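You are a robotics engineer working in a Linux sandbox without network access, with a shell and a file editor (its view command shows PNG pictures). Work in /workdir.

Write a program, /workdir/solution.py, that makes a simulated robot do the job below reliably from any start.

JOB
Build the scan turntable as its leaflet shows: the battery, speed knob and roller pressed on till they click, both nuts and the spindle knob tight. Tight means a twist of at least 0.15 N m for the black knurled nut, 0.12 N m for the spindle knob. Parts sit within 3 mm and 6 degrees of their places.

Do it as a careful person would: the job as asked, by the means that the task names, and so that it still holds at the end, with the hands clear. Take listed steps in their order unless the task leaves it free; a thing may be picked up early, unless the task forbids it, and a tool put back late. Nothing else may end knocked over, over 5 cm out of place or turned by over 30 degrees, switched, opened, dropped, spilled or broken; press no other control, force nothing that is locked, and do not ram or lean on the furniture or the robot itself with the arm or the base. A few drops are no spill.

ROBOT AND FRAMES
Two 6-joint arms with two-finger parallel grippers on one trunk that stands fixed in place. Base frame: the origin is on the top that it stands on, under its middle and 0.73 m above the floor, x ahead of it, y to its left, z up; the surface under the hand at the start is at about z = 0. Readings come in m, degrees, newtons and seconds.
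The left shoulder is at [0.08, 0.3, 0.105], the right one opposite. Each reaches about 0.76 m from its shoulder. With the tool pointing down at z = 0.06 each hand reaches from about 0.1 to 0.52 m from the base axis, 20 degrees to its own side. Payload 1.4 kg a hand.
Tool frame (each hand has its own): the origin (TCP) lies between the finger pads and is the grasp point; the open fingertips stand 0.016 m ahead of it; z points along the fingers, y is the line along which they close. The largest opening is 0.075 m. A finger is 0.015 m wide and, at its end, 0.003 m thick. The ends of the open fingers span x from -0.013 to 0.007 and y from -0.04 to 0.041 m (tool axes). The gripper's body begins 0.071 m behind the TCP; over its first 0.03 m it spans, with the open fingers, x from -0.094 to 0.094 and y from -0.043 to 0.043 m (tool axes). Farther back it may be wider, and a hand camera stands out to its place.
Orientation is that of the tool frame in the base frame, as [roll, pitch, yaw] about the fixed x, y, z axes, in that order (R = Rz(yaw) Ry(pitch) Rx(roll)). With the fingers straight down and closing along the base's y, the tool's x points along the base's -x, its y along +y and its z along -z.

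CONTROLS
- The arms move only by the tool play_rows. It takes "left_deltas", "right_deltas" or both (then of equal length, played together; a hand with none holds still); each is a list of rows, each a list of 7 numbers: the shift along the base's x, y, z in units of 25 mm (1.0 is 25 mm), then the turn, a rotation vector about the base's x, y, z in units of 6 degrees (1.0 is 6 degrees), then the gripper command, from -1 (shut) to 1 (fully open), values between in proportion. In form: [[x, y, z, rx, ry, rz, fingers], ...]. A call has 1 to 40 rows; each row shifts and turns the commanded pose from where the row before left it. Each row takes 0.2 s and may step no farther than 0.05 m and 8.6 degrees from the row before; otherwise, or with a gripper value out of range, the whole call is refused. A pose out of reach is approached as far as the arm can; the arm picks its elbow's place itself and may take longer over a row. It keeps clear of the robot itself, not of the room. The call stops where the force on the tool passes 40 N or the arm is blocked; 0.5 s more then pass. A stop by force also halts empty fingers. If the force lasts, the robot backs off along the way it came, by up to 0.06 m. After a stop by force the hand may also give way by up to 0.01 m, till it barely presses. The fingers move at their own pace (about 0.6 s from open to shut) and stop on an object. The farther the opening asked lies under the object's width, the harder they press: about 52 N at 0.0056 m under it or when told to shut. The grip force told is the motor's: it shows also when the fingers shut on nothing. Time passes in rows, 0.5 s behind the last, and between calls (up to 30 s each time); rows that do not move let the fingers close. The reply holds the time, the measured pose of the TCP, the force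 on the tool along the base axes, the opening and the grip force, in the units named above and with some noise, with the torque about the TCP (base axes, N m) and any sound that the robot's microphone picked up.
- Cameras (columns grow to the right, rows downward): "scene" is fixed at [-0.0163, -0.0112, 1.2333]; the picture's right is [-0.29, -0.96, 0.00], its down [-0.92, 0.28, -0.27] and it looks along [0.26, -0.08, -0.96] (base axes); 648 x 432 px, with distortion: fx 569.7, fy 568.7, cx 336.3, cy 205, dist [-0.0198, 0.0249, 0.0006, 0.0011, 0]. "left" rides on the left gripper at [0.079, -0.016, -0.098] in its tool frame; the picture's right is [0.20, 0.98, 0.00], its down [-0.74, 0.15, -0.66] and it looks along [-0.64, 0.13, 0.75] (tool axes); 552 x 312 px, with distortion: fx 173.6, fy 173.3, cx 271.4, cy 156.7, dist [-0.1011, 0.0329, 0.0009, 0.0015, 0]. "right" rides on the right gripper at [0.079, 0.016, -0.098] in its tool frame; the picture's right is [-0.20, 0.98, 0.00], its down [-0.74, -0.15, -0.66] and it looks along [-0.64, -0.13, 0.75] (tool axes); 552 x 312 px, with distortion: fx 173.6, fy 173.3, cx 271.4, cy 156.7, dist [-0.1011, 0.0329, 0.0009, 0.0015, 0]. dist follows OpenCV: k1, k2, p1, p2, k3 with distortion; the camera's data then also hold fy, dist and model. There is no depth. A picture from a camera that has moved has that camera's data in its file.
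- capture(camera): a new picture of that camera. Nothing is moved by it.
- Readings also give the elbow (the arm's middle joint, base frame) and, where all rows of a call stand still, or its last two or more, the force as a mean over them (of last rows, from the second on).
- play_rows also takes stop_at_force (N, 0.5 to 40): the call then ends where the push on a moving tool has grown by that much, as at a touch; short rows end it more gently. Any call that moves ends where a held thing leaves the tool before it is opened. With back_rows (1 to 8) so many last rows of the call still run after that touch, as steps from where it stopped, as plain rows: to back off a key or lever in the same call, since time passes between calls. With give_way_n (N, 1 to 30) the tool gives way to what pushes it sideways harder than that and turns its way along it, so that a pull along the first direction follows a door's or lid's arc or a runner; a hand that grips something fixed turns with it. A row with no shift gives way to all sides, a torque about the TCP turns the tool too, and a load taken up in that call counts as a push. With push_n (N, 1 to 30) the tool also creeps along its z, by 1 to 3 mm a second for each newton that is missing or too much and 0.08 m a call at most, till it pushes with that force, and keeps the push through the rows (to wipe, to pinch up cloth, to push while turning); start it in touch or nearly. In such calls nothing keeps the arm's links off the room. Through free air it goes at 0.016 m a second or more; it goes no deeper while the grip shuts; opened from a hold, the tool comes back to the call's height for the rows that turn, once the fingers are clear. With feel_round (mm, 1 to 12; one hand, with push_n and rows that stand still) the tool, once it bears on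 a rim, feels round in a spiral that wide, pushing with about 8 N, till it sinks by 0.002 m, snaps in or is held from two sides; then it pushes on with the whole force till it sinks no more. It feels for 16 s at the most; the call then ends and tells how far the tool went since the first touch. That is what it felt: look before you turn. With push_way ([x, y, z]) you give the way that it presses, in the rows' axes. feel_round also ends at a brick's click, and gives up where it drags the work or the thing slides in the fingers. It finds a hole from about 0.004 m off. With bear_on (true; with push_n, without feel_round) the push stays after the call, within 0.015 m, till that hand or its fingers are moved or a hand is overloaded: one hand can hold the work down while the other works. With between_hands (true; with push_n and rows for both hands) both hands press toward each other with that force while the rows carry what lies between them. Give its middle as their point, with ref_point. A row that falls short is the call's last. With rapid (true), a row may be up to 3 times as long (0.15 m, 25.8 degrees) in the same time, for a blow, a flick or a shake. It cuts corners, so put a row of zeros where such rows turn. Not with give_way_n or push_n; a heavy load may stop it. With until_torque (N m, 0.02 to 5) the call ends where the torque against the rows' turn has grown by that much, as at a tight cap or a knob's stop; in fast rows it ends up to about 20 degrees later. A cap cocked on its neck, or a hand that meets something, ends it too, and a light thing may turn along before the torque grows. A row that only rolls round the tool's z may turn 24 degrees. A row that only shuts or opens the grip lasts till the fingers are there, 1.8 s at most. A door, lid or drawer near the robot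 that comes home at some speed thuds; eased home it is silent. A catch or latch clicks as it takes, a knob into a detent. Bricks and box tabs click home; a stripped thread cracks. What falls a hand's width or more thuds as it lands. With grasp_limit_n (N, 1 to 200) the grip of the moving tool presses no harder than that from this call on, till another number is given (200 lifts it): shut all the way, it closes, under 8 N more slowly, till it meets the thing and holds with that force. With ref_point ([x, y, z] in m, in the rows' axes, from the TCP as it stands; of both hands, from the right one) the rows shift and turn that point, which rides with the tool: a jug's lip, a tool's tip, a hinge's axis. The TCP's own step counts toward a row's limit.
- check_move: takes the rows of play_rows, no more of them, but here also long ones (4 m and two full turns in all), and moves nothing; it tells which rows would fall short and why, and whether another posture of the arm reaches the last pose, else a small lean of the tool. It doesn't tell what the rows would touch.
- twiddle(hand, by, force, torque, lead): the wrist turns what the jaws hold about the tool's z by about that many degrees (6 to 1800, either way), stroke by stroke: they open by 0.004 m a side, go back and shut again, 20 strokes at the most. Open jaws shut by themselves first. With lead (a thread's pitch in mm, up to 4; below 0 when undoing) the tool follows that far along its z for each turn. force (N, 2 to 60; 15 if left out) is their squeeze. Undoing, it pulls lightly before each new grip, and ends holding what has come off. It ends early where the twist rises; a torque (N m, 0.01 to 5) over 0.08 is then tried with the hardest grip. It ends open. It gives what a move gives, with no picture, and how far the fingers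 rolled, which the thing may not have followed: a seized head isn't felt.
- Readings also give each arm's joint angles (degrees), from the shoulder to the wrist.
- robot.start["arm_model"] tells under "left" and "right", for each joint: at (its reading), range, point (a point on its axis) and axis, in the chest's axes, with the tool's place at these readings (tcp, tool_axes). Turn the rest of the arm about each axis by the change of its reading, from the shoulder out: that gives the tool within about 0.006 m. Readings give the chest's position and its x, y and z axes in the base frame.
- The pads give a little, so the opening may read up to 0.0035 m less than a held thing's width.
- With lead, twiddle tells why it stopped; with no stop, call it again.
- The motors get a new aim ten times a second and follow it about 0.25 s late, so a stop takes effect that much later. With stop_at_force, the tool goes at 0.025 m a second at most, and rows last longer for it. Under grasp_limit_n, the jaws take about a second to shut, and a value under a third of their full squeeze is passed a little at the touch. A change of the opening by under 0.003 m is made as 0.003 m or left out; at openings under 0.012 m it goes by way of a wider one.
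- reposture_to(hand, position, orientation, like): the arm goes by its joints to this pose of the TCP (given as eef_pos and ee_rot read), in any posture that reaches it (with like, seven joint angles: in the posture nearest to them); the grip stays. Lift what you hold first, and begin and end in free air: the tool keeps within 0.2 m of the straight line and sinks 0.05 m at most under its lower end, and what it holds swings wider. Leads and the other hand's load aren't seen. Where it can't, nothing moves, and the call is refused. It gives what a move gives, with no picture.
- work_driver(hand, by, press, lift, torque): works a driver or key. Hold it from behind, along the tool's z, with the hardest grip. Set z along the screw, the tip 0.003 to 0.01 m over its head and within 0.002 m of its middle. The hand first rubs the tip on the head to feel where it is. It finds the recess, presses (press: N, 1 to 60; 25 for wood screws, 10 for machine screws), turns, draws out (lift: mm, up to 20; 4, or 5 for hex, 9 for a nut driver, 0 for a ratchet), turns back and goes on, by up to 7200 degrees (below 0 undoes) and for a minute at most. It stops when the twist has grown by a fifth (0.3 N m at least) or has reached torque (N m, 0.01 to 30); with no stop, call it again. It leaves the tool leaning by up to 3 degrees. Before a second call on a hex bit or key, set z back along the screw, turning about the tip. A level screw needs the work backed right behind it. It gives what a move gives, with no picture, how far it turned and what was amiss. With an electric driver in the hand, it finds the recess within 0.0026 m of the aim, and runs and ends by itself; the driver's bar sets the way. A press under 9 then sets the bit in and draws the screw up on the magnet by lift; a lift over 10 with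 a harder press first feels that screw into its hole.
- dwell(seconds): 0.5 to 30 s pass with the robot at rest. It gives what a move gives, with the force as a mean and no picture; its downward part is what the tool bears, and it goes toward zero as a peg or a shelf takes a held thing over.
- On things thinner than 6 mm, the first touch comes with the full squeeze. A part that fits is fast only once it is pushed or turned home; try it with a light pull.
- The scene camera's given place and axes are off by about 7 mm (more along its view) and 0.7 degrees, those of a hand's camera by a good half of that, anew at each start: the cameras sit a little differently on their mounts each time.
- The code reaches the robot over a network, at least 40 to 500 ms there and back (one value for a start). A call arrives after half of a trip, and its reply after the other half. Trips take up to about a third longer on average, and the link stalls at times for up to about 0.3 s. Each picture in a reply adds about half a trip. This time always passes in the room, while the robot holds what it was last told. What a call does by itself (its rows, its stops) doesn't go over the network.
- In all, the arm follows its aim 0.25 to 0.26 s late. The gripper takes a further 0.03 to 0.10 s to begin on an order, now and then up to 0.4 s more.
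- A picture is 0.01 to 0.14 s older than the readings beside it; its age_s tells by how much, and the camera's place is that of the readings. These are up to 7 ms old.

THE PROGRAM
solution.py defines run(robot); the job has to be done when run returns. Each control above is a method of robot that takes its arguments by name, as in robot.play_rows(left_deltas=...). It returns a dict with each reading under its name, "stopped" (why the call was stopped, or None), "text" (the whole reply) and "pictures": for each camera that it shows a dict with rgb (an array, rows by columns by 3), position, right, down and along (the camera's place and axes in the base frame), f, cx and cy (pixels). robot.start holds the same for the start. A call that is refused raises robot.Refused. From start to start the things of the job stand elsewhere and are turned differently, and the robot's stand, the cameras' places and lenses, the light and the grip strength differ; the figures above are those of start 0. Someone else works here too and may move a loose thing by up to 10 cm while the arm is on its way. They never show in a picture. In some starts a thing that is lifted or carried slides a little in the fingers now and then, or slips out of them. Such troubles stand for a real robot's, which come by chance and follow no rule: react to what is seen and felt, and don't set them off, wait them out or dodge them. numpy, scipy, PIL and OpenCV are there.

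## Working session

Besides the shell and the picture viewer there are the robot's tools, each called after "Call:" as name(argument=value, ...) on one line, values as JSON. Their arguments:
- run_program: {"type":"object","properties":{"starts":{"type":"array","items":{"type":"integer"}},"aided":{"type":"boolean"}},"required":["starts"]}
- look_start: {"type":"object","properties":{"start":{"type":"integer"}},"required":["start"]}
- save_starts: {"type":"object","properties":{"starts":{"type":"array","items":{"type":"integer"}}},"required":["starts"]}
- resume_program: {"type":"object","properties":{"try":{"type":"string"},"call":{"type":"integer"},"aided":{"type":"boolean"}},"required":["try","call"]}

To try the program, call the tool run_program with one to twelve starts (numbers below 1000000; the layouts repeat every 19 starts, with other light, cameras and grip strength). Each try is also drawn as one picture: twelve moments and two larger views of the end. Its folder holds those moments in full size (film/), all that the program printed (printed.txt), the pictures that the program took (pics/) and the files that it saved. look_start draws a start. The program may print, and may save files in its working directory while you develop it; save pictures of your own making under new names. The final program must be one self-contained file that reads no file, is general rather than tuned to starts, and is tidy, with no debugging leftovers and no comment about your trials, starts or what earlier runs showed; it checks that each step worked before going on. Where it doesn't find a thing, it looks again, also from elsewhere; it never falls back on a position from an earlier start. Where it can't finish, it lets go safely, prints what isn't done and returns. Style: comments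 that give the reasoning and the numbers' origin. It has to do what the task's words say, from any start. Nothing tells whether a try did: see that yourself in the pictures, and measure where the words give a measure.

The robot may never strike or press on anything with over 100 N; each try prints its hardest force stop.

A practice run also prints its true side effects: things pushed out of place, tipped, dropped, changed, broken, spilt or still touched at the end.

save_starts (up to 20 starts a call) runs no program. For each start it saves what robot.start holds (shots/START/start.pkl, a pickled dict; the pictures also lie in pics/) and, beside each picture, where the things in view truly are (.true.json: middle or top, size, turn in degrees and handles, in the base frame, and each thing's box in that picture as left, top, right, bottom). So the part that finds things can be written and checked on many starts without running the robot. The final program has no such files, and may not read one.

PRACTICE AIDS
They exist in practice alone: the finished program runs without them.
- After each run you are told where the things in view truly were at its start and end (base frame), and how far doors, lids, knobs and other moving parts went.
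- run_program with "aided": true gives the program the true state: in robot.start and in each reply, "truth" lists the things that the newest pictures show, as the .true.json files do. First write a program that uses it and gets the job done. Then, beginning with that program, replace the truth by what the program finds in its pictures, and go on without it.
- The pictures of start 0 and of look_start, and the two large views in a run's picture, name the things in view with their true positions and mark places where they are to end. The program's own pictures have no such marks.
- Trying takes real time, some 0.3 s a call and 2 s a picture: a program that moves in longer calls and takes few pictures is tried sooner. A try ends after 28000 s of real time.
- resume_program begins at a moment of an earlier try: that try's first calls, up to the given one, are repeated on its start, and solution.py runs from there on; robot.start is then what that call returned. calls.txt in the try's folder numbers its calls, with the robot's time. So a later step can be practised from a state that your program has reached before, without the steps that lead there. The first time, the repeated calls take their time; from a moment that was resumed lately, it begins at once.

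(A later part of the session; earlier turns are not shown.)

```bash
cd /workdir/dev; cat src/f_arm.py
```

```text
# ---------------------------------------------------------------------------
# Driving an arm.
# ---------------------------------------------------------------------------

WIDEST = 0.075
PINCH = np.array([1, 0, 11]) * MM  # The middle of the pads' ends, 5 mm behind the fingertips.
# Friction keeps each joint this far behind its command (measured by reversing small steps).
SLACK = np.radians([0.25, 0.6, 0.5, 0.55, 0.43, 0.38])
# N m per radian that a joint is held off its command (from the readings while pressing on the base).
STIFFNESS = np.array([80, 80, 80, 10, 10, 10])
# Swung outward and raised, an arm is out of the other's way and of the scene camera's view.
PARKED = np.radians([-70, -10, 75, 80, 90, 0])
LINK_RADIUS = 0.04
ROW_UNITS = np.repeat([25 * MM, 6 * DEG], 3)
ROW_GRAIN = np.repeat([0.1 * MM, 0.01 * DEG], 3)  # The robot rounds each row so; unheeded, that adds up to centimetres.
# With the elbow bent less than this, the hand strays centimetres from its readings unless the elbow moves slowly.
STRAIGHT = 42 * DEG


class Arm:
    """Joint angles are those that the motors read.  `motors` turns them into the poses in which the
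    robot reads and is commanded, `link` into true poses, as calibration has found them."""

    def __init__(self, robot, side):
        self.robot, self.side = robot, side
        self.link = self.motors = Linkage(robot.start['arm_model'][side], np.array(robot.start['chest position']))
        self.sounds = ''         # All that has been heard since this was last emptied.
        self.read(robot.start)
        self.mount = self.told_mount = inverse(self.tool) @ View(robot.start['pictures'][side]).told
        self.take_stand()
        self.bias = np.zeros(6)  # What it takes beyond the slack to bring the joints to their goal.
        self.span = WIDEST       # The opening that is asked for.

    def take_stand(self):
        """At first and after each stop, the robot's command is where the arm stands."""
        self.command = self.motors.forward(self.joints)  # The rows only ever shift it.
        self.aim = self.joints   # The same as motor angles.
        self.goal = self.joints  # What the joints should read by now.
        self.lag = np.zeros(6)   # The way in which each joint last moved.

    def read(self, reply):
        value = lambda name: np.array(reply[f'{self.side}_{name}'], float)
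        self.joints = np.radians(value('joint angles'))[JOINTS]
        self.sharpen(pose(value('eef_pos'), Rotation.from_euler('xyz', value('ee_rot'), degrees=True).as_matrix()))
        self.force, self.torque, self.opening = value('wrist_force'), value('ft_torque'), float(value('opening'))
        self.sounds += str(reply.get('heard') or '')

    def sharpen(self, told):
        """The joint angles are rounded more coarsely than the tool's pose."""
        finer = self.motors.inverse(told)
        if np.all(np.abs(finer - self.joints) < 10 * DEG):
            self.joints = finer

    @property
    def tool(self):
        return self.link.forward(self.joints)

    @property
    def sent(self):
        """Where the tool was last sent."""
        return self.link.forward(self.goal)

    @property
    def held_up(self):
        """How far the tool stands above where it was sent: a measure of how hard it presses."""
        return self.tool[2, 3] - self.sent[2, 3]

    def pieces(self, with_hand):
        """Convex pieces that cover the arm, with the plate that it stands on."""
        tool, points, _ = self.link.frames(self.joints)
        foot, ball = points[0] * [1, 1, 0], Ball(1.4 * LINK_RADIUS / MM, 0, 'dark').surface(0.02)
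        ends = [*points[1:5 if with_hand else 4]]
        links = [np.vstack([a + ball, b + ball]) for a, b in zip(ends, ends[1:])]
        hand = [carry(tool, piece) for piece in hand_pieces(self.opening)]
        return [foot + block((-40, 40), (-104, 104), (0, 4))] + links + hand * with_hand

    def reaches(self, joints, margin=3 * DEG):
        return self.link.room(joints) > margin

    def bend(self, joints):
        """The elbow's angle, as it reads or as the true pose of the tool needs it, whichever is less."""
        return np.minimum(joints, np.nan_to_num(self.motors.inverse(self.link.forward(joints))))[..., 2]

    def rows(self, aims, pace, span):
        """Rows that command these motor angles in turn, `pace` times as long as they may be, and the
        command after them.  A fast move ends softly, or the arm would swing in the next picture."""
        course = [self.aim]
        for aim in aims:
            ends = self.motors.forward(np.linspace(course[-1], aim, 9))
            steps = 8 * gap(ends[1:], ends[:-1])
            count = max(length(steps[:, :3]).max() / 0.046, length(steps[:, 3:]).max() / (8.2 * DEG),
                        np.abs(aim - course[-1]).max() / (9 * DEG)) / pace
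            course += list(np.linspace(course[-1], aim, max(1, int(np.ceil(count))) + 1)[1:])
        counts = 1 + np.abs(np.diff(np.minimum(self.bend(np.array(course)), STRAIGHT))) // (1.5 * DEG)
        course[1:] = [aim for a, b, count in zip(course, course[1:], counts) for aim in np.linspace(a, b, int(count) + 1)[1:]]
        while np.abs(course[-1] - course[-2])[:4].max() > 2 * DEG:
            course.insert(-1, (course[-2] + course[-1]) / 2)
        rows, command = [], self.command
        for tool in self.motors.forward(np.array(course[1:])):
            step = np.round(gap(tool, command) / ROW_GRAIN) * ROW_GRAIN
            command = nudged(command, step)
            rows.append([*map(float, step / ROW_UNITS), 2 * span / WIDEST - 1])
        return rows, command

    def admits(self, tool, span):
        """Asks the robot whether it would let the hand come to this pose, or finds it too near its body."""
        joints = self.link.inverse(tool)
        rows, _ = self.rows([self.lifted(joints, 0.12), joints], 2, min(span, WIDEST))
        return 'fall short' not in self.robot.check_move(**{f'{self.side}_deltas': rows[:40]})['text']

    def drive(self, aims, pace, **options):
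        """Gives why the robot stopped short of the last of these motor angles, or None."""
        rows, command = self.rows(aims, pace, self.span)
        for first in range(0, len(rows), 40):
            reply = self.robot.play_rows(**{f'{self.side}_deltas': rows[first:first + 40]}, **options)
            self.read(reply)
            if reply['stopped'] or 'out of reach' in reply['text']:
                self.take_stand()
                return reply['stopped'] or 'out of reach'
        self.command, self.aim = command, aims[-1]
        return None

    def attempt(self, path, pace=0.3, **options):
        """Moves through these joint angles, commanding each joint ahead by its slack.  Gives why
        the robot stopped short, or None."""
        path, aims = np.atleast_2d(path), []
        if not np.all(self.reaches(path, -3 * DEG)):
            raise Setback(f'the {self.side} arm cannot reach there')
        for goal in path:
            self.lag = np.where(np.abs(goal - self.goal) > 0.06 * DEG, np.sign(goal - self.goal), self.lag)
            self.goal = goal
            aims.append(goal + self.bias + SLACK * self.lag)
        return self.drive(aims, pace, **options)

    def follow(self, path, pace=0.3):
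        stop = self.attempt(path, pace)
        if stop:
            raise Setback(stop)

    def slide(self, *tools, step=8 * MM, pace=0.3):
        """Moves the tool in straight lines through these poses, by at most `step` a row."""
        way = [self.sent]
        for tool in tools:
            run = gap(tool, way[-1])
            count = 1 + int(max(length(run[:3]), 0.1 * length(run[3:])) / step)
            way += list(nudged(way[-1], np.linspace(0, 1, count + 1)[1:, None] * run))
        self.follow(self.link.inverse(np.array(way[1:])), pace)

    def rise(self, height):
        """Goes straight up from where the tool stands, as far as the arm reaches."""
        path = self.link.inverse(raised(self.tool, np.linspace(0, height, 2 + int(height / (8 * MM)))))
        path = path[np.logical_and.accumulate(self.reaches(path, 0))]
        if len(path):
            self.follow(path)

    def pressing(self, joints, point, force):
        """The goals with which these postures press straight down on a point that the tool bears on.  A
        goal straight below it would also push sideways, as the wrist is so much softer than the arm."""
        goals = joints - force * self.link.jacobian(joints, point[None])[..., 2, :] / STIFFNESS
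        return np.clip(goals, self.link.low + 2 * DEG, self.link.high - 2 * DEG)

    def push(self, point, force):
        self.follow([self.pressing(self.joints, point, force)] * 3, 0.2)

    def softness(self, point):
        """How far below a point that the tool sticks on the command must lie, for each newton."""
        rates = self.link.jacobian(self.joints, point[None])[:3]
        return 1 / np.linalg.inv(rates / STIFFNESS @ rates.T)[2, 2]

    def relax(self):
        """Takes the pressure off what the tool bears on."""
        self.goal, self.lag = self.joints, np.zeros(6)
        self.follow(self.goal)

    def set_fingers(self, span):
        self.span = float(np.clip(span, 0, WIDEST))
        self.follow(self.goal)

    def learn(self):
        """In free air, takes what the joints lack of their goal into the bias.  Each move scatters by
        0.2 degrees in every joint, so misses of that size count only half; friction explains 1.6 at most."""
        miss = self.goal - self.joints
        self.bias = np.clip(self.bias + miss - 0.5 * np.clip(miss, -0.4 * DEG, 0.4 * DEG), -1.6 * DEG, 1.6 * DEG)

    def dip(self, tool, drop):
        """Lowers the tool into a pose from `drop` above it.  Friction makes small corrections jump; but after
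        a little swing to the side every joint comes the same way each time, so that the miss repeats."""
        over = raised(tool, max(drop, self.sent[2, 3] - tool[2, 3]))
        side = 2 * MM * self.link.frames(self.joints)[2][1]
        self.slide(raised(self.sent, over[2, 3] - self.sent[2, 3]), shifted(over, side), over, tool, step=6 * MM)

    def land(self, tool, drift):
        """Dips the open fingers till they are in this pose, allowing for the `drift` so far.  Gives the new drift."""
        for _ in range(4):
            self.dip(shifted(tool, -drift), 10 * MM)
            miss = (self.tool - tool)[:3] @ np.r_[PINCH, 1]
            drift = np.clip(drift + 0.7 * miss, -10 * MM, 10 * MM)
            note('land', miss=miss, drift=drift, bend=self.bend(self.joints))  # DEV
            if length(miss[:2]) < 1.5 * MM and abs(miss[2]) < 2 * MM:
                break
        return drift

    def look(self):
        """A picture from the hand, with the fingers masked."""
        for _ in range(3):  # A picture is older than its readings, so the arm must have come to rest.
            before, view = self.tool, View(self.robot.capture(camera=self.side)['pictures'][self.side])
            self.sharpen(view.told @ inverse(self.told_mount))
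            if length(gap(self.tool, before)[:3]) < 2 * MM:
                break
        view.arm, view.joints, view.pose = self, self.joints, self.tool @ self.mount
        for piece in hand_pieces(self.opening):
            view.blank(carry(self.tool, piece), 3)
        return view

    def clearances(self, terrain, joints, opening, load=np.zeros((0, 3))):
        """For each of a stack of postures, the room around each of the balls that fill the hand
        (its tips first) and the arm's links, and around the points of a load."""
        tool, points, _ = self.link.frames(joints)
        hand = np.vstack([finger_balls(opening), body_balls(self.mount[:3, 3]), np.c_[load, np.zeros(len(load))]])
        middles = carry(tool, hand[:, :3])
        # The robot halts a hand 30 to 70 mm from the middle of its own upper arm, so room there counts half.
        own = (np.minimum(from_line(middles, points[..., 1, :], points[..., 2, :]),
                          from_line(middles, points[..., 1, :], points[..., 0, :] * [1, 1, 0])) - hand[:, 3] - 0.025) / 2
        shares = [(1, 0.7)] + [(2, share) for share in np.linspace(0, 1, 6)] + [(3, 1)]
        links = np.stack([points[..., i, :] * (1 - s) + points[..., i + 1, :] * s for i, s in shares], -2)
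        return np.concatenate([np.minimum(terrain.distance(middles) - hand[:, 3], own),
                               terrain.distance(links) - LINK_RADIUS], -1)

    def lifted(self, joints, height):
        """The posture with the TCP straight above at this height; the tool leans outward if it has to."""
        tool = self.link.forward(joints)
        if tool[2, 3] >= height:
            return joints
        outward = -self.link.frames(joints)[2][1]
        tools = pose([*tool[:2, 3], height], turn(np.radians(np.arange(0, 76, 3))[:, None] * outward) @ tool[:3, :3])
        options = self.link.inverse(tools)
        options = options[self.reaches(options, 1 * DEG)]
        options = options[self.bend(options) > STRAIGHT - 4 * DEG] if len(options) else options
        return options[0] if len(options) else joints

    def route(self, terrain, goal, load=np.zeros((0, 3)), floor=0.0, margin=0.018):
        """Joint angles of a clear way to a goal: up to `floor` at least, across and down, as low as will
        do.  Near its ends a way may be as tight as they are.  Gives the way and how much room it lacks."""
        best = None
        for height in np.r_[floor, np.arange(max(floor, 0.03) + 0.02, 0.28, 0.03)]:
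            sides = []
            for end in self.goal, goal:
                low = self.link.forward(end)[2, 3]
                sides.append([end] + [self.lifted(end, z) for z in np.arange(height, low + 0.005, -0.03)[::-1]])
            way = np.array(sides[0] + sides[1][::-1])
            fine = np.vstack([np.linspace(a, b, 2 + int(np.abs(b - a).max() / (1.5 * DEG))) for a, b in zip(way, way[1:])])
            clear = self.clearances(terrain, fine, self.span or self.opening, load)
            points = self.link.forward(fine)[:, :3, 3]
            needed = np.min([clear[i] - 2 * MM + 0.2 * length(points - points[i])[:, None] for i in (0, -1)], 0)
            lack = (np.minimum(needed, margin) - clear).max()
            if best is None or lack < best[1] - MM:
                best = way[1:], lack
            if lack <= 2 * MM:
                break
        return best

    def vantages(self, terrain, target, distances, margin, slants=(20,)):
        """Clear postures in which the camera sees a point from these distances, `slants` degrees off
        the tool's z (at 39 the fingers are in the way).  Gives them and the cameras' poses."""
        grid = np.meshgrid(np.arange(0, 360, 15), np.arange(-20, 61, 10), (-20, 0, 20), slants, distances)
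        yaw, tilt, bank, slant, distance = (axis.ravel() for axis in grid)
        rotation = about(2, yaw * DEG) @ about(1, -tilt * DEG) @ about(0, bank * DEG) @ TOOL_DOWN
        sight = distance[:, None] * np.c_[-np.sin(slant * DEG), 0 * slant, np.cos(slant * DEG)] + self.mount[:3, 3]
        joints = self.link.inverse(pose(target - (rotation @ sight[..., None])[..., 0], rotation))
        joints = joints[self.reaches(joints, 6 * DEG)]
        if len(joints):
            joints = joints[(self.clearances(terrain, joints, WIDEST).min(1) > margin) & (self.bend(joints) > STRAIGHT + 5 * DEG)]
        return joints, self.link.forward(joints) @ self.mount if len(joints) else np.zeros((0, 4, 4))
```

```bash
cd /workdir/dev; cat src/i_plan.py
```

```text
# ---------------------------------------------------------------------------
# Choosing the arm and the grip.  A grip is a yaw and a tilt of the tool in the part's frame; the
# tilt is about the line along which the fingers close, and lets the arm reach farther.
# ---------------------------------------------------------------------------

YAWS = np.arange(0, 360, 15)
TILTS = np.array([-30, -20, -10, 0, 6, 12, 18, 24, 30, 36, 45, 54])
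TIP_BALLS = 40   # So many of the hand's balls fill the fingers' ends.
SPARE = 18 * MM  # The fingers come down this much wider open than a part is.


def grip_pose(kind, yaw, tilt):
    rotation = about(2, yaw * DEG) @ about(1, -tilt * DEG) @ TOOL_DOWN
    return pose(kind.level * UP - rotation @ PINCH, rotation)


def headroom(kind, place):
    """The rise from a grip that brings the fingertips 12 mm above the part."""
    return carry(place, kind.hull)[:, 2].max() - carry(place, kind.level * UP[None])[0, 2] + 17 * MM


def tool_costs(arm, terrain, tools, opening, rise, leeway=0.0):
    """How awkward each pose of the tool is; infinite where it, or the pose `rise` above it, won't do.
    A pose that was chosen before is given some `leeway`, for what a closer look has shifted."""
    low, high = arm.link.inverse(tools), arm.link.inverse(raised(tools, rise))
    room = np.minimum(arm.link.room(low), arm.link.room(high))
    slack = 1000 * leeway * DEG
    fine, costs = room > 3 * DEG - slack, np.full(room.shape, np.inf)
    if fine.any():
        clear = arm.clearances(terrain, low[fine], min(opening, WIDEST))
        tips, rest = clear[:, :TIP_BALLS].min(1), clear[:, TIP_BALLS:].min(1)
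        lean, bend = np.pi - lean_of(tools[fine]), arm.bend(high[fine])
        # The elbow should be neither nearly straight nor near 140 degrees, where the arm meets itself.
        cost = (np.exp(-tips / (3 * MM)) + 3 * np.exp(-rest / (6 * MM)) + 2 * np.exp(-room[fine] / (8 * DEG))
                + ((lean - 10 * DEG) / (22 * DEG)) ** 2 + np.exp((low[fine][:, 2] - 138 * DEG) / (5 * DEG))
                + 0.5 * np.exp((STRAIGHT - bend) / (10 * DEG)))
        costs[fine] = np.where((tips > -1 * MM - leeway) & (rest > 3 * MM - leeway) & (bend > 25 * DEG - 3 * slack), cost, np.inf)
    return costs


def grip_costs(arm, terrain, kind, place, rise=None, spare=SPARE):
    """Costs of all grips (by tilt and yaw) on a part at this place."""
    tools = place @ grip_pose(kind, *np.meshgrid(YAWS, TILTS))
    return tool_costs(arm, terrain, tools, max(kind.grips.values()) + spare, rise or headroom(kind, place))


def place_costs(arm, terrain, step, place):
    costs = grip_costs(arm, terrain, step.kind, place, step.top - step.seat + 10 * MM, 8 * MM)
    if step.finish == 'screw':
        # A thread takes few strokes only if the hand has room to turn both ways.
        fine = np.isfinite(costs)
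        strokes = sum(np.logical_and.accumulate([np.roll(fine, way * i, 1) for i in range(1, 6)]).sum(0) for way in (-1, 1))
        costs = np.where(strokes >= 3, costs + 8 / np.maximum(strokes, 1), np.inf)
    return costs


def carry_costs(kind, here, there):
    """Costs of taking a part between two places, by its turn on the way, the tilt and the grip's yaw."""
    allowed = np.where(np.isin(YAWS, list(kind.grips)), 0, np.inf)
    return np.array([here + allowed + np.roll(there, -i, 1) for i in range(len(YAWS))])


class Move:
    """Taking a part by a grip and turning it by `turn`: to its place, or to a `spot` on the table
    from which a better grip or the other arm can take it there."""

    def __init__(self, arm, part, costs, spot=None, extra=0.0):
        self.arm, self.part, self.spot, self.costs = arm, part, spot, costs + extra
        self.choose()

    def choose(self):
        turn_index, *self.index = np.unravel_index(np.argmin(self.costs), self.costs.shape)
        tilt, yaw = TILTS[self.index[0]], YAWS[self.index[1]]
        self.cost, self.turn = self.costs.min(), YAWS[turn_index] * DEG
        self.grip, self.width = grip_pose(self.part.shape, yaw, tilt), self.part.shape.grips.get(yaw)

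    def rule_out(self, other):
        """Drops the grip of another move, which the robot won't make."""
        if self.arm is other.arm and self.part is other.part:
            self.costs[:, other.index[0], other.index[1]] = np.inf


def plan_move(table, arms, step, variety):
    """The best next move for a step.  `variety` adds random costs, so that a retry goes another way."""
    kind, place, parts = step.kind, table.base @ table.place(step), table.parts(step.kind)
    noise = lambda: variety * RANDOM.random((len(TILTS), len(YAWS))) + variety * RANDOM.random()
    terrains = {arm: table.terrain(arm) for arm in arms}
    ends = {arm: place_costs(arm, terrains[arm], step, place) + noise() for arm in arms}
    picks = {(arm, part): grip_costs(arm, terrains[arm], kind, part.pose) + noise() for arm in arms for part in parts}
    same = np.where(YAWS % kind.period == 0, 0, np.inf)[:, None, None]
    moves = [Move(arm, part, carry_costs(kind, costs, ends[arm]) + same) for (arm, part), costs in picks.items()]
    detour = 2.5  # What setting a part down and taking it again costs by itself.
    if min(move.cost for move in moves) > 2 + detour:
        for spot in table.bare_spots(terrains[arms[0]], kind, place[:3, 3] * [0.7, 0.7, 0])[:40:2]:
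            there = {arm: grip_costs(arm, terrains[arm], kind, pose(spot)) for arm in arms}
            onward = np.array([min((carry_costs(kind, np.roll(there[arm], -i, 1), ends[arm]) + same).min() for arm in arms)
                               for i in range(len(YAWS))])
            moves += [Move(arm, part, carry_costs(kind, costs, there[arm]) + onward[:, None, None], spot, detour)
                      for (arm, part), costs in picks.items()]
    for _ in range(60):
        best = min(moves, key=lambda move: move.cost)
        if not np.isfinite(best.cost):
            break
        if best.arm.admits(best.part.pose @ best.grip, best.width + SPARE):
            return best
        for move in moves:
            move.rule_out(best)
        for move in moves:
            move.choose()
    raise Setback(f'no grip takes the {kind.name} to its place')
```

```bash
cd /workdir/dev; cat src/j_hand.py
```

```text
# ---------------------------------------------------------------------------
# Holding, inserting and tightening a part.
# ---------------------------------------------------------------------------

class Hold:
    """A part between the fingers; `grip` is its pose in the tool frame.  Against the dark base the
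    edges of dark parts mislead, so the grip is measured over the mat, at the part's `origin`."""

    def __init__(self, arm, part):
        self.arm, self.kind, self.width, self.origin = arm, part.shape, arm.opening, part.pose
        # The fingers have centred the part, and squared it if it has flat sides.
        self.grip = inverse(arm.tool) @ part.pose
        if len(self.kind.grips) < len(YAWS):
            self.grip = self.grip @ standing(0, 0, wrapped(np.arctan2(-self.grip[1, 0], self.grip[1, 1]), np.pi / 2))
        self.grip[1, 3] -= carry(self.grip, self.kind.level * UP[None])[0, 1]

    @property
    def thing(self):
        return Thing(self.kind, self.arm.tool @ self.grip)

    @property
    def load(self):
        return carry(self.grip, self.kind.hull)

    @property
    def lost(self):
        return self.arm.opening < self.width - 4 * MM

    def sight(self, view, others, margin):
        """A fit of the part, and whether it has slid: then it must fit better so, by this margin.
        One view tells a part's lean and its distance too poorly, so these are left as they were."""
        tool, guess = self.arm.tool, self.thing.pose
        doubt = spread(np.array([1.2, 0.4, 0.7]) * MM, np.array([0.4, 0.4, 0.8]) * DEG, tool[:3, :3],
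                       guess[:3, 3] - carry(tool, PINCH[None])[0])
        stayed = Fit(view, self.kind, guess, doubt, others)
        slid = search_fit(view, self.kind, guess, doubt + spread(4 * MM * UP, 0), others) if stayed.match < 0.85 else stayed
        note('held', kind=self.kind, cam=view.pose, tool=tool, w=self.arm.opening, pose=stayed.pose, slid=slid.pose, guess=guess, m0=stayed.match, match=slid.match)  # DEV
        apart = length(np.subtract(*view.project(np.array([slid.pose, stayed.pose])[:, :3, 3])))
        return (slid, True) if slid.match > stayed.match + margin and apart > 1.5 else (stayed, False)

    def measure(self, others):
        """Measures how the part sits in the fingers now; tells whether it was recognised."""
        fit, _ = self.sight(self.arm.look(), others, 0.1)
        self.check()
        if fit.match > 0.3:
            self.grip = inverse(self.arm.tool) @ fit.pose
        return fit.match > 0.3

    def check(self):
        if self.lost:
            raise Setback(f'the {self.kind.name} slipped out')


class Insertion:
    """Brings a held part from above its place into it.

    The fits are tighter than the arm is exact, the pins have flat tops, and friction stops the arm
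    from sliding under load.  So the part is set on lightly, and lifted and set on elsewhere if it
    did not go in.  `errors` are guesses of how far the part truly is from where it is reckoned; each
    miss makes some of them less likely, and the next try goes where most of the rest agree."""

    def __init__(self, table, hold, step, turn):
        self.table, self.hold, self.arm, self.step, self.turn = table, hold, hold.arm, step, turn
        self.drift = np.zeros(3)  # How far the part lands from where it is sent.
        self.push = 4.5 * self.arm.softness(hold.thing.pose[:3, 3])  # 4.5 N: enough to be sure of a touch.
        self.arm.sounds = ''
        view = self.arm.look()
        _, self.in_doubt = hold.sight(view, [table.build], 0.2)
        self.sight_seat(view)
        # A single camera is least sure along its line of sight; one guess in four is a wild one.
        sight = unit(self.seat[:3, :3].T @ (view.eye - hold.thing.pose[:3, 3]))
        draws = RANDOM.normal(size=(3000, 4)) * RANDOM.choice([1, 1, 1, 2.2], (3000, 1))
        self.errors = 0.45 * MM * draws[:, :3] + 1.2 * MM * draws[:, 3:] * sight
        self.odds = np.full(len(draws), 1 / len(draws))

    def sight_seat(self, view):
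        self.seat = self.table.sight_base(view, self.step, self.hold.thing) @ self.table.place(self.step, self.turn)
        tool = self.tool_for(np.zeros(2), self.step.seat)
        joints = self.arm.link.inverse(np.array([tool, self.tool_for(np.zeros(2), self.step.top + 5 * MM)]))
        if not np.all(self.arm.reaches(joints, 0)) or self.arm.clearances(
                self.table.terrain(self.arm), joints[0], self.arm.opening).min() < -1.5 * MM:
            raise Setback(f'the {self.hold.kind.name} cannot be fitted as it is held')

    def tool_for(self, spot, height, lean=np.zeros(3)):
        """The tool's pose that sets the part's foot this far off the seat's middle and above the table."""
        return self.seat @ pose(np.r_[spot, height - self.step.seat] - self.drift, turn(lean)) @ inverse(self.hold.grip)

    def where(self):
        """The foot's offset from the seat's middle, and its height above the table, as reckoned."""
        return (inverse(self.seat) @ self.hold.thing.pose)[:3, 3] + self.step.seat * UP

    @property
    def height(self):
        return self.where()[2] + self.odds @ self.errors[:, 2]

    @property
    def clicked(self):
        return 'snap' in self.arm.sounds

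    def peck(self, spot, depth, trust):
        """Lifts the part and lowers it at a spot; gives how far from there it came to rest."""
        self.arm.dip(self.tool_for(spot, depth), self.step.top + 8 * MM + max(0.0, self.drift[2]) - depth)
        miss = self.where() - np.r_[spot, depth]
        self.drift = np.clip(self.drift + np.multiply(trust, miss), -15 * MM, 15 * MM)
        note('peck', spot=spot, at=self.where(), h=self.height, F=self.arm.force, up=miss[2], depth=depth, drift=self.drift)  # DEV
        self.hold.check()
        return miss

    def chances(self, spots, play):
        """For each spot and each guess, the chance that the part goes in there."""
        return 0.9 / (1 + (length(spots[..., None, :] + self.errors[:, :2]) / play) ** 4)

    def best_spot(self):
        spots = -RANDOM.choice(self.errors[:, :2], 200, p=self.odds)
        return spots[np.argmax(self.chances(spots, self.step.play + 0.3 * MM) @ self.odds)]

    def missed(self, at):
        """Most misses end on the rim, and so tell the error in height; some wedge higher or lower."""
        on_rim = np.exp(-0.5 * ((at[2] + self.errors[:, 2] - self.step.rim) / (0.6 * MM)) ** 2) + 0.03
        self.odds *= (1 - self.chances(at[:2], self.step.play)) * on_rim
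        self.odds /= self.odds.sum()

    def rock(self, spot):
        """Wobbles the part under the push, to free it where it has wedged."""
        depth = self.where()[2] - self.push
        ways = [np.array([np.cos(a), np.sin(a)]) for a in np.arange(9) * np.pi / 4]
        tools = [self.tool_for(spot + 1.5 * MM * way, depth, 2 * DEG * np.array([-way[1], way[0], 0])) for way in ways]
        self.arm.slide(*tools, self.tool_for(spot, depth))

    def sink(self, goal):
        """Lowers a part that has gone in; tells whether it came down to within 6 mm of this height.
        Fingertips that land beside it may keep it that high, and then it slides home when let go."""
        spot, rocks = self.where()[:2], 0
        for _ in range(14):
            if self.arm.held_up - self.drift[2] < 0.6 * self.push:
                self.arm.slide(self.tool_for(spot, self.where()[2] - 1.2 * self.push), step=4 * MM)
            elif self.height > goal + 1.5 * MM and rocks < 3 and not self.clicked:
                self.rock(spot)
                rocks += 1
            else:
                break
            note('sink', at=self.where(), h=self.height, F=self.arm.force, up=self.arm.held_up, rocks=rocks)  # DEV
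        return self.height < goal + 6 * MM

    def press(self):
        """Presses till the catch clicks.  The catches take some 16 N; from 28 N on the fingers slide."""
        for force in 15, 20, 24, 28:
            if not self.clicked:
                self.arm.push(self.hold.thing.pose[:3, 3], force)
                note('press', at=self.where(), h=self.height, F=self.arm.force, up=self.arm.held_up, snap=self.clicked)  # DEV
        self.arm.relax()
        return self.clicked

    def finish(self):
        if self.step.finish == 'click':
            return self.clicked or self.sink(self.step.seat + 3 * MM) and self.press()
        return self.sink(self.step.seat)

    def run(self, tries):
        """Tells whether the part went in; if not, it is left in the air."""
        step = self.step
        for _ in range(3):  # In the air, to learn the drift.
            if length(self.peck(np.zeros(2), step.top + 5 * MM, 0.8)) < 3.5 * MM:
                break
        jams, felt = 0, None
        if step.lead:  # To tell so short a way in, the rim is felt first, well off the middle.
            self.peck(6.5 * MM * (self.seat[:3, :3].T @ self.arm.tool[:3, 1])[:2], step.rim - self.push, (0.3, 0.3, 0))
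            self.missed(self.where())
            felt = self.where()[2]
        for _ in range(tries):
            self.peck(self.best_spot(), step.rim - self.push, (0.35, 0.35, 0))
            entered = self.where()[2] < felt - 0.55 * step.lead if step.lead else self.height < step.rim - 3.5 * MM
            if not entered and not self.clicked:
                self.missed(self.where())
            elif step.finish == 'screw' or self.finish():
                return True
            elif (jams := jams + 1) == 2:
                break
        self.arm.slide(raised(self.arm.sent, self.arm.held_up + step.top + 12 * MM - self.where()[2]))
        return False


class Tightening:
    """Screws down a part that sits on its thread, by strokes about the thread's axis.  The tool
    mostly leans, so the robot's own twiddling, which turns about the tool's axis, would not do."""

    PITCH = 1 * MM
    TIGHT = 0.27  # N m: well over the 0.15 asked for, as friction adds up to 0.1 to the reading.
    PRESS = 8     # N: by its weight alone the base holds only 0.3 N m before it turns along.

    def __init__(self, table, hold, step, turn):
        self.table, self.hold, self.arm, self.step, self.turn = table, hold, hold.arm, step, turn
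        self.base = table.sight_base(self.arm.look(), step, hold.thing)
        self.top, self.turned = (inverse(self.base) @ hold.thing.pose)[2, 3], 0.0
        self.angles, self.drift = self.span(), np.zeros(3)
        if len(self.angles) < 7:
            raise Setback(f'there is no room to turn the {hold.kind.name}')

    @property
    def place(self):
        """The part's pose on the base, sunk by its turns so far; the threads are 6 to 7 mm long."""
        return levelled(self.table.place(self.step, self.turn), self.top - min(self.PITCH * self.turned / (2 * np.pi), 7 * MM))

    @property
    def axis(self):
        return (self.base @ self.place)[:3, 3]

    @property
    def angle(self):
        return yaw_of(inverse(self.base @ self.place) @ self.hold.thing.pose)

    def tools(self, angles):
        """The tool's poses that turn the part by these angles from how it was set on."""
        return self.base @ self.place @ standing(0, 0, angles) @ inverse(self.hold.grip)

    def sight(self):
        self.base = self.table.sight_base(self.arm.look(), self.step, Thing(self.hold.kind, self.base @ self.place))

    def span(self):
        """The angles of the longest stroke that the arm and the room allow."""
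        angles = np.arange(70, -76, -5) * DEG
        fine = np.isfinite(tool_costs(self.arm, self.table.terrain(self.arm), raised(self.tools(angles), self.step.seat - self.top),
                                      self.hold.width + SPARE, 8 * MM, 1 * MM))
        middle = np.argmin(np.abs(angles))
        return angles[middle + 1 - np.logical_and.accumulate(fine[middle::-1]).sum():
                      middle + np.logical_and.accumulate(fine[middle:]).sum()]

    def wring(self, angles, pace, **options):
        """Presses the part down and turns it through these angles; tells whether the twist ended that."""
        arm, start = self.arm, self.angle
        arm.push(self.axis, self.PRESS)
        stop = arm.attempt(arm.pressing(arm.link.inverse(self.tools(angles)), self.axis, self.PRESS), pace, **options)
        self.turned += max(0.0, start - self.angle)
        note('stroke', stop=stop, T=arm.torque[2], F=arm.force, reached=self.angle, at=(inverse(self.base @ self.table.place(self.step)) @ self.hold.thing.pose)[:3, 3], w=arm.opening)  # DEV
        if stop and 'torque' not in stop:
            raise Setback(stop)
        return bool(stop)

    def stroke(self):
        """Tells whether the part got tight.  A stop by the twist slackens the arm, so the twist is then
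        measured at rest, 7 degrees farther on; it grows by 0.012 N m a degree."""
        for _ in range(6):
            ahead = self.angles[:-1][self.angles[:-1] < self.angle - 2 * DEG]
            if not len(ahead) or not self.wring(ahead, 0.8, until_torque=0.3):
                break
            self.wring(np.full(4, self.angle - 7 * DEG), 0.3)
            if self.arm.torque[2] > self.TIGHT:
                return True
        return False

    def take_anew(self, look):
        """Lets go, turns the hand back and grips again; tells whether the part was there."""
        arm, hold, here = self.arm, self.hold, self.angle
        arm.relax()
        arm.span = hold.width + SPARE
        back = np.r_[here, self.angles[self.angles > here][::-1]]
        arm.follow([arm.goal] * 2 + [*arm.link.inverse(raised(self.tools(back), np.linspace(0, 6 * MM, len(back))))], 0.8)
        if look:
            self.sight()
        self.drift = arm.land(self.tools(self.angles[0]), self.drift)
        arm.set_fingers(0)
        return abs(arm.opening - hold.width) < 1.5 * MM

    def run(self):
        """Tells whether the part got tight.  If not, it is not on its thread."""
        holding = self.arm.span == 0
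        for count in itertools.count():
            if holding and self.stroke():
                return True
            if self.turned > 12 * 2 * np.pi or count > 200:  # The threads have about six turns.
                return False
            holding = self.take_anew(count % 5 == 4) or self.take_anew(True)
            if not holding:
                raise Setback(f'the fingers do not close well on the {self.hold.kind.name}')
```

```bash
cd /workdir/dev; cat src/k_job.py
```

```text
# ---------------------------------------------------------------------------
# The job.
# ---------------------------------------------------------------------------

OVER_PARTS = 0.085  # With the TCP this high, the fingers pass over any loose part, wherever it is.


class Job:
    def __init__(self, robot):
        self.robot, self.arms = robot, [Arm(robot, side) for side in ('left', 'right')]
        self.table, self.done = Table(self.arms), 0
        self.hold = self.thread = None  # The part that is being carried, or else screwed down.
        self.scene_error = np.eye(4)  # From where the scene camera is said to be to where it is.

    # Getting about.

    def travel(self, arm, goal):
        """Takes an arm to these joint angles, with the other one parked."""
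        for other in self.arms:
            if other is not arm:
                self.park(other)
        self.cross(arm, goal)

    def cross(self, arm, goal):
        if not arm.reaches(goal, 0):
            raise Setback(f'the {arm.side} arm cannot reach there')
        load = self.hold.load if self.hold and self.hold.arm is arm else np.zeros((0, 3))
        floor = OVER_PARTS + np.max(-load @ arm.tool[2, :3] - 0.02, initial=0)
        way, lack = arm.route(self.table.terrain(arm), goal, load, floor)
        if lack > 3 * MM: say('route lacks', round(lack * 1e3))  # DEV
        if lack > 0.02:
            raise Setback(f'the {arm.side} arm has no clear way')
        arm.bias = arm.bias * np.exp(-length(goal - arm.goal) / (45 * DEG))  # It holds only near where it was learnt.
        arm.follow(way, 0.8 if len(load) else 1.0)

    def park(self, arm):
        if length(arm.goal - PARKED) > 5 * DEG:
            self.cross(arm, PARKED)

    # Looking.

    def overlook(self):
        """A picture of the scene camera, with the arms out of its way."""
        for arm in self.arms:
            self.park(arm)
        view = View(self.robot.capture(camera='scene')['pictures']['scene'])
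        view.pose = self.scene_error @ view.told
        return view

    def outlooks(self):
        """Pictures of the table by the hands, as each raised arm swings over it."""
        for arm in self.arms:
            for swing in 0, 25, 50:
                arm.follow(np.radians([swing, 0, 80, 85, 90, 0]), 1.0)
                yield arm.look()
            arm.follow(PARKED, 1.0)

    def locate_base(self, overview):
        for view in itertools.chain([overview], self.outlooks()):
            base = find_base(self.table.scan(view, with_build=True), Assembly(self.table.fitted))
            if base is not None:
                self.table.base = base
                return
        raise Setback('the base is nowhere to be seen')

    def vantages(self, arm, target, distances, margin):
        """Postures, in random order and above all loose parts, from which a hand looks down at a point."""
        terrain = self.table.terrain(arm, [block((0, 600), (-700, 700), (0, 55))])
        postures, cameras = arm.vantages(terrain, target, distances, margin)
        return RANDOM.permutation(postures[unit(cameras[:, :3, 3] - target)[:, 2] > 0.5])

    def peer(self, target):
        """A picture of a point by the nearer hand that can see it, or None."""
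        for arm in sorted(self.arms, key=lambda arm: length(arm.link.points[0] - target)):
            for joints in self.vantages(arm, target, (0.16, 0.2, 0.25), 0.015)[:25]:
                tool = arm.link.forward(joints)
                if not self.table.build.hides(target[None], (tool @ arm.mount)[:3, 3])[0] and arm.admits(tool, arm.span):
                    self.travel(arm, joints)
                    return arm.look()

    def calibrate(self):
        """Has each hand look at the base from the postures that tell most about the arm's errors."""
        calibration = Calibration(self.arms, self.table.base)
        for arm in self.arms:
            seen = 0
            for _ in range(14):
                # Until the first pictures are in, the hand may be 2 cm from where it is reckoned.
                distances, margin = ((0.25, 0.29, 0.33), 0.03) if seen < 2 else ((0.18, 0.23, 0.29), 0.015)
                postures = self.vantages(arm, raised(self.table.base, 0.03)[:3, 3], distances, margin)[:60]
                self.travel(arm, max(postures, key=lambda joints: calibration.gain(arm, joints), default=PARKED))
                seen += calibration.learn(arm.look())
                self.table.base = calibration.base()
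                if seen == 8:
                    break
            else:
                raise Setback(f'the {arm.side} hand does not recognise the base')

    def get_bearings(self):
        """Finds the base and the fixtures, and calibrates the arms and then the scene camera on the base."""
        view = self.overlook()
        self.locate_base(view)
        first = self.table.base
        self.table.chart(view)
        self.calibrate()
        view, base = self.overlook(), self.table.base
        # The scene camera's given pose is off by about 7 mm and 0.7 degrees.
        fit = search_fit(view, BASE, base, spread(8 * MM, 0.7 * DEG, arm=base[:3, 3] - view.eye))
        note('scene', match=fit.match, pose=fit.pose, first=first, base=base)  # DEV
        if fit.match < 0.55 or length(np.subtract(*view.project(np.array([fit.pose, first])[:, :3, 3]))) > 4:
            raise Setback('the base was moved during calibration')
        self.scene_error = base @ inverse(fit.pose)
        view.pose = self.scene_error @ view.told
        self.table.chart(view)

    def survey(self, kind):
        """Brings the table up to date, and hunts with the hands for a part of this kind if none shows."""
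        table, view = self.table, self.overlook()
        if Fit(table.scan(view, with_build=True).view, table.build.shape, table.base, spread(2 * MM, 0.5 * DEG)).match < 0.45:
            self.locate_base(view)
        table.take_stock(view)
        for target in table.hiding_places(kind):
            if any(part.worth > 0.6 for part in table.parts(kind)):
                return
            view = self.peer(target)
            if view:
                table.examine(view, target)
        if not table.parts(kind):
            raise Setback(f'no loose {kind.name} is to be seen')

    # Handling.

    def pick(self, move):
        arm, part, kind, table = move.arm, move.part, move.part.shape, self.table
        arm.span, rise = min(WIDEST, move.width + SPARE), headroom(kind, part.pose)
        self.travel(arm, arm.lifted(arm.link.inverse(raised(part.pose @ move.grip, rise)), OVER_PARTS))
        arm.learn()
        table.examine(arm.look(), part.pose[:3, 3])
        if part not in table.parts(kind) or part.worth < SURE:
            raise Setback(f'the {kind.name} is not where it was seen')
        if not np.isfinite(tool_costs(arm, table.terrain(arm), (part.pose @ move.grip)[None], arm.span, rise, 2 * MM)[0]):
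            raise Setback(f'there is no room for this grip on the {kind.name}')
        arm.slide(raised(part.pose @ move.grip, rise))
        drift = np.zeros(3)
        for _ in range(3):
            drift = arm.land(raised(part.pose @ move.grip, 0.5 * MM), drift)
            # The second view comes from another side, and so mends the first one's error in depth.
            view = arm.look()
            fit = search_fit(view, kind, part.pose, part.doubt + spread(0.7 * MM, 0.2 * DEG), table.around(part))
            note('low', kind=kind, cam=view.pose, tool=arm.tool, w=arm.opening, pose=fit.pose, guess=part.pose, match=fit.match)  # DEV
            if fit.match < 0.4:
                raise Setback(f'the {kind.name} is not between the fingers')
            off, part.pose = length(gap(fit.pose, part.pose)[:2]), fit.pose
            if off < 2 * MM:
                break
        arm.set_fingers(0)
        # The pads give by up to 3.5 mm.
        if not -4.5 * MM < arm.opening - move.width < 2.5 * MM:
            arm.set_fingers(move.width + SPARE)
            raise Setback(f'the fingers did not close on the {kind.name}')
        self.hold = Hold(arm, part)
        table.loose.remove(part)
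        arm.rise(15 * MM)
        if not self.hold.measure([table.build]):
            raise Setback(f'the {kind.name} is not in the fingers as it should be')

    def bring(self, place, height=0.0):
        """Takes the held part to this pose, or above it if the TCP is to be at this height."""
        arm = self.hold.arm
        self.travel(arm, arm.lifted(arm.link.inverse(place @ inverse(self.hold.grip)), height))
        self.hold.check()

    def let_go(self):
        hold, arm, self.hold = self.hold, self.hold.arm, None
        clear = headroom(hold.kind, hold.thing.pose)
        arm.relax()
        arm.set_fingers(hold.width + 12 * MM)
        arm.rise(clear)

    def set_down(self, place):
        arm = self.hold.arm
        self.bring(raised(place, 20 * MM))
        arm.learn()
        self.hold.measure([self.table.build])
        arm.slide(raised(place, 2 * MM) @ inverse(self.hold.grip))
        for _ in range(4):
            if arm.held_up < 4 * MM:
                arm.slide(raised(arm.sent, -4 * MM))
        self.table.loose.append(Sighting(self.hold.kind, levelled(self.hold.thing.pose), quality=SURE))
        self.let_go()

    def insert(self, step, turn):
        hold, table = self.hold, self.table
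        for attempt, tries in enumerate((8, 16)):
            if attempt:  # The part may have shifted in the fingers.
                self.bring(raised(hold.origin, 20 * MM))
                hold.measure([table.build])
            above = lambda: raised(table.base @ table.place(step, turn), step.top - step.seat + 10 * MM)
            # A first look from above all pins tells whether the base is still where it was.
            self.bring(above(), 0.15)
            table.sight_base(hold.arm.look(), step, hold.thing)
            self.bring(above())
            hold.arm.learn()
            insertion = Insertion(table, hold, step, turn)
            if (attempt or not insertion.in_doubt) and insertion.run(tries):
                return
        raise Setback(f'the {hold.kind.name} does not go into its place')

    def inspect(self, arm, step, place):
        """Looks whether a part sits in its place: with the hand that has left it, and in doubt from elsewhere."""
        for attempt in range(3):
            top = raised(self.table.base @ place, step.kind.height)[:3, 3]
            view = self.peer(top) if attempt else arm.look()
            if not view:
                continue
            base = self.table.sight_base(view, step, Thing(step.kind, self.table.base @ place))
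            others = [Thing(Assembly(self.table.fitted), base)]
            seated = Fit(view, step.kind, base @ place, spread(0.6 * MM, 1 * DEG), others)
            astray = search_fit(view, step.kind, base @ place, spread(6 * MM, 3 * DEG), others)
            note('inspect', kind=step.kind, cam=view.pose, tool=view.arm.tool, w=view.arm.opening, pose=seated.pose, off=gap(astray.pose, base @ place), match=seated.match, m1=astray.match, count=seated.count, place=place)  # DEV
            if seated.match > max(0.45, astray.match - 0.12):
                return True
        if astray.match > 0.55:
            self.table.loose.append(Sighting(step.kind, astray.pose))
        return False

    def fit(self, step, turn):
        arm = self.hold.arm
        self.insert(step, turn)
        if step.finish == 'screw':
            self.thread, self.hold = Tightening(self.table, self.hold, step, turn), None
            return self.tighten()
        self.let_go()
        place = self.table.place(step, turn)
        if 'snap' not in arm.sounds and not self.inspect(arm, step, place):
            raise Setback(f'the {step.kind.name} does not sit in its place')
        self.table.fitted.append(Thing(step.kind, place))

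    def tighten(self):
        """Screws down the part that is on its thread; after a setback the hand has to go back to it."""
        thread, hold, arm = self.thread, self.thread.hold, self.thread.arm
        if arm.span > 0:
            arm.span, above = hold.width + SPARE, arm.link.inverse(raised(thread.tools(0.0), 20 * MM))
            self.travel(arm, above)
            if not self.inspect(arm, thread.step, thread.place):
                self.thread = None
                raise Setback(f'the {hold.kind.name} has come off its thread')
            self.travel(arm, above)
            thread.sight()
        tight = thread.run()
        self.thread, self.hold = None, hold
        if not tight:
            raise Setback(f'the {hold.kind.name} is not on its thread')
        self.let_go()
        self.table.fitted.append(Thing(hold.kind, self.table.place(thread.step)))

    def put_back(self):
        """Sets the held part down where it came from, or else on the nearest bare spot."""
        arm, hold = self.hold.arm, self.hold
        arm.rise(hold.kind.height + 0.03)
        terrain, origin = self.table.terrain(arm), hold.origin[:3, 3]
        spots = [origin] * int(origin[2] < 5 * MM) + self.table.bare_spots(terrain, hold.kind, origin)
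        for spot in spots:
            places = standing(*spot[:2], yaw_of(hold.origin) + YAWS * DEG)
            costs = tool_costs(arm, terrain, places @ inverse(hold.grip), hold.width + 12 * MM, 0.025)
            if costs.min() < 9:
                return self.set_down(places[np.argmin(costs)])
        raise Setback(f'there is no room to set the {hold.kind.name} down')

    def recover(self):
        """Sets down what is still held, and brings the hands clear."""
        if self.hold and not self.hold.lost:
            self.put_back()
        self.hold = None
        for arm in self.arms:
            if length(arm.goal - PARKED) > 5 * DEG:
                arm.relax()
                arm.set_fingers(max(arm.span, arm.opening + 10 * MM))
                arm.rise(0.03)
                self.park(arm)

    def persist(self, action, tries):
        """Runs an action till it gives True, with the count of the setbacks so far as its argument."""
        setbacks, tidy = 0, True
        for _ in range(tries):
            try:
                if not tidy:
                    self.recover()
                tidy = True
                if action(setbacks):
                    return
            except (Setback, self.robot.Refused) as setback:
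                print(f'Trying anew: {setback}.')
                note('setback', text=str(setback), tb=traceback.format_exc())  # DEV
                setbacks, tidy = setbacks + 1, False
        raise Setback('there were too many setbacks')

    def advance(self, step, setbacks):
        """Makes one move for a step; tells whether that completed it."""
        if self.thread:
            self.tighten()
            return True
        self.survey(step.kind)
        move = plan_move(self.table, self.arms, step, 0.4 * setbacks)
        note('move', kind=step.kind, arm=move.arm.side, cost=move.cost, spot=move.spot, grip=move.grip, turn=move.turn, pose=move.part.pose)  # DEV
        self.pick(move)
        if move.spot is None:
            self.fit(step, move.turn)
        else:
            self.set_down(pose(move.spot, about(2, move.turn)))
        return move.spot is None

    def prepare(self):
        for arm in self.arms:
            arm.follow([arm.lifted(arm.joints, 0.22), PARKED], 1.0)
        self.persist(lambda setbacks: self.get_bearings() or True, 3)

    def work(self, step):
        self.persist(lambda setbacks: self.advance(step, setbacks), 12)

    def run(self):
        try:
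            self.prepare()
            for step in STEPS:
                self.work(step)
                self.done += 1
        except Setback as setback:
            print(f'Giving up: {setback}.  Not fitted:', ', '.join(step.kind.name for step in STEPS[self.done:]) + '.')
        self.persist(lambda setbacks: self.recover() or True, 3)


def run(robot):
    Job(robot).run()
```

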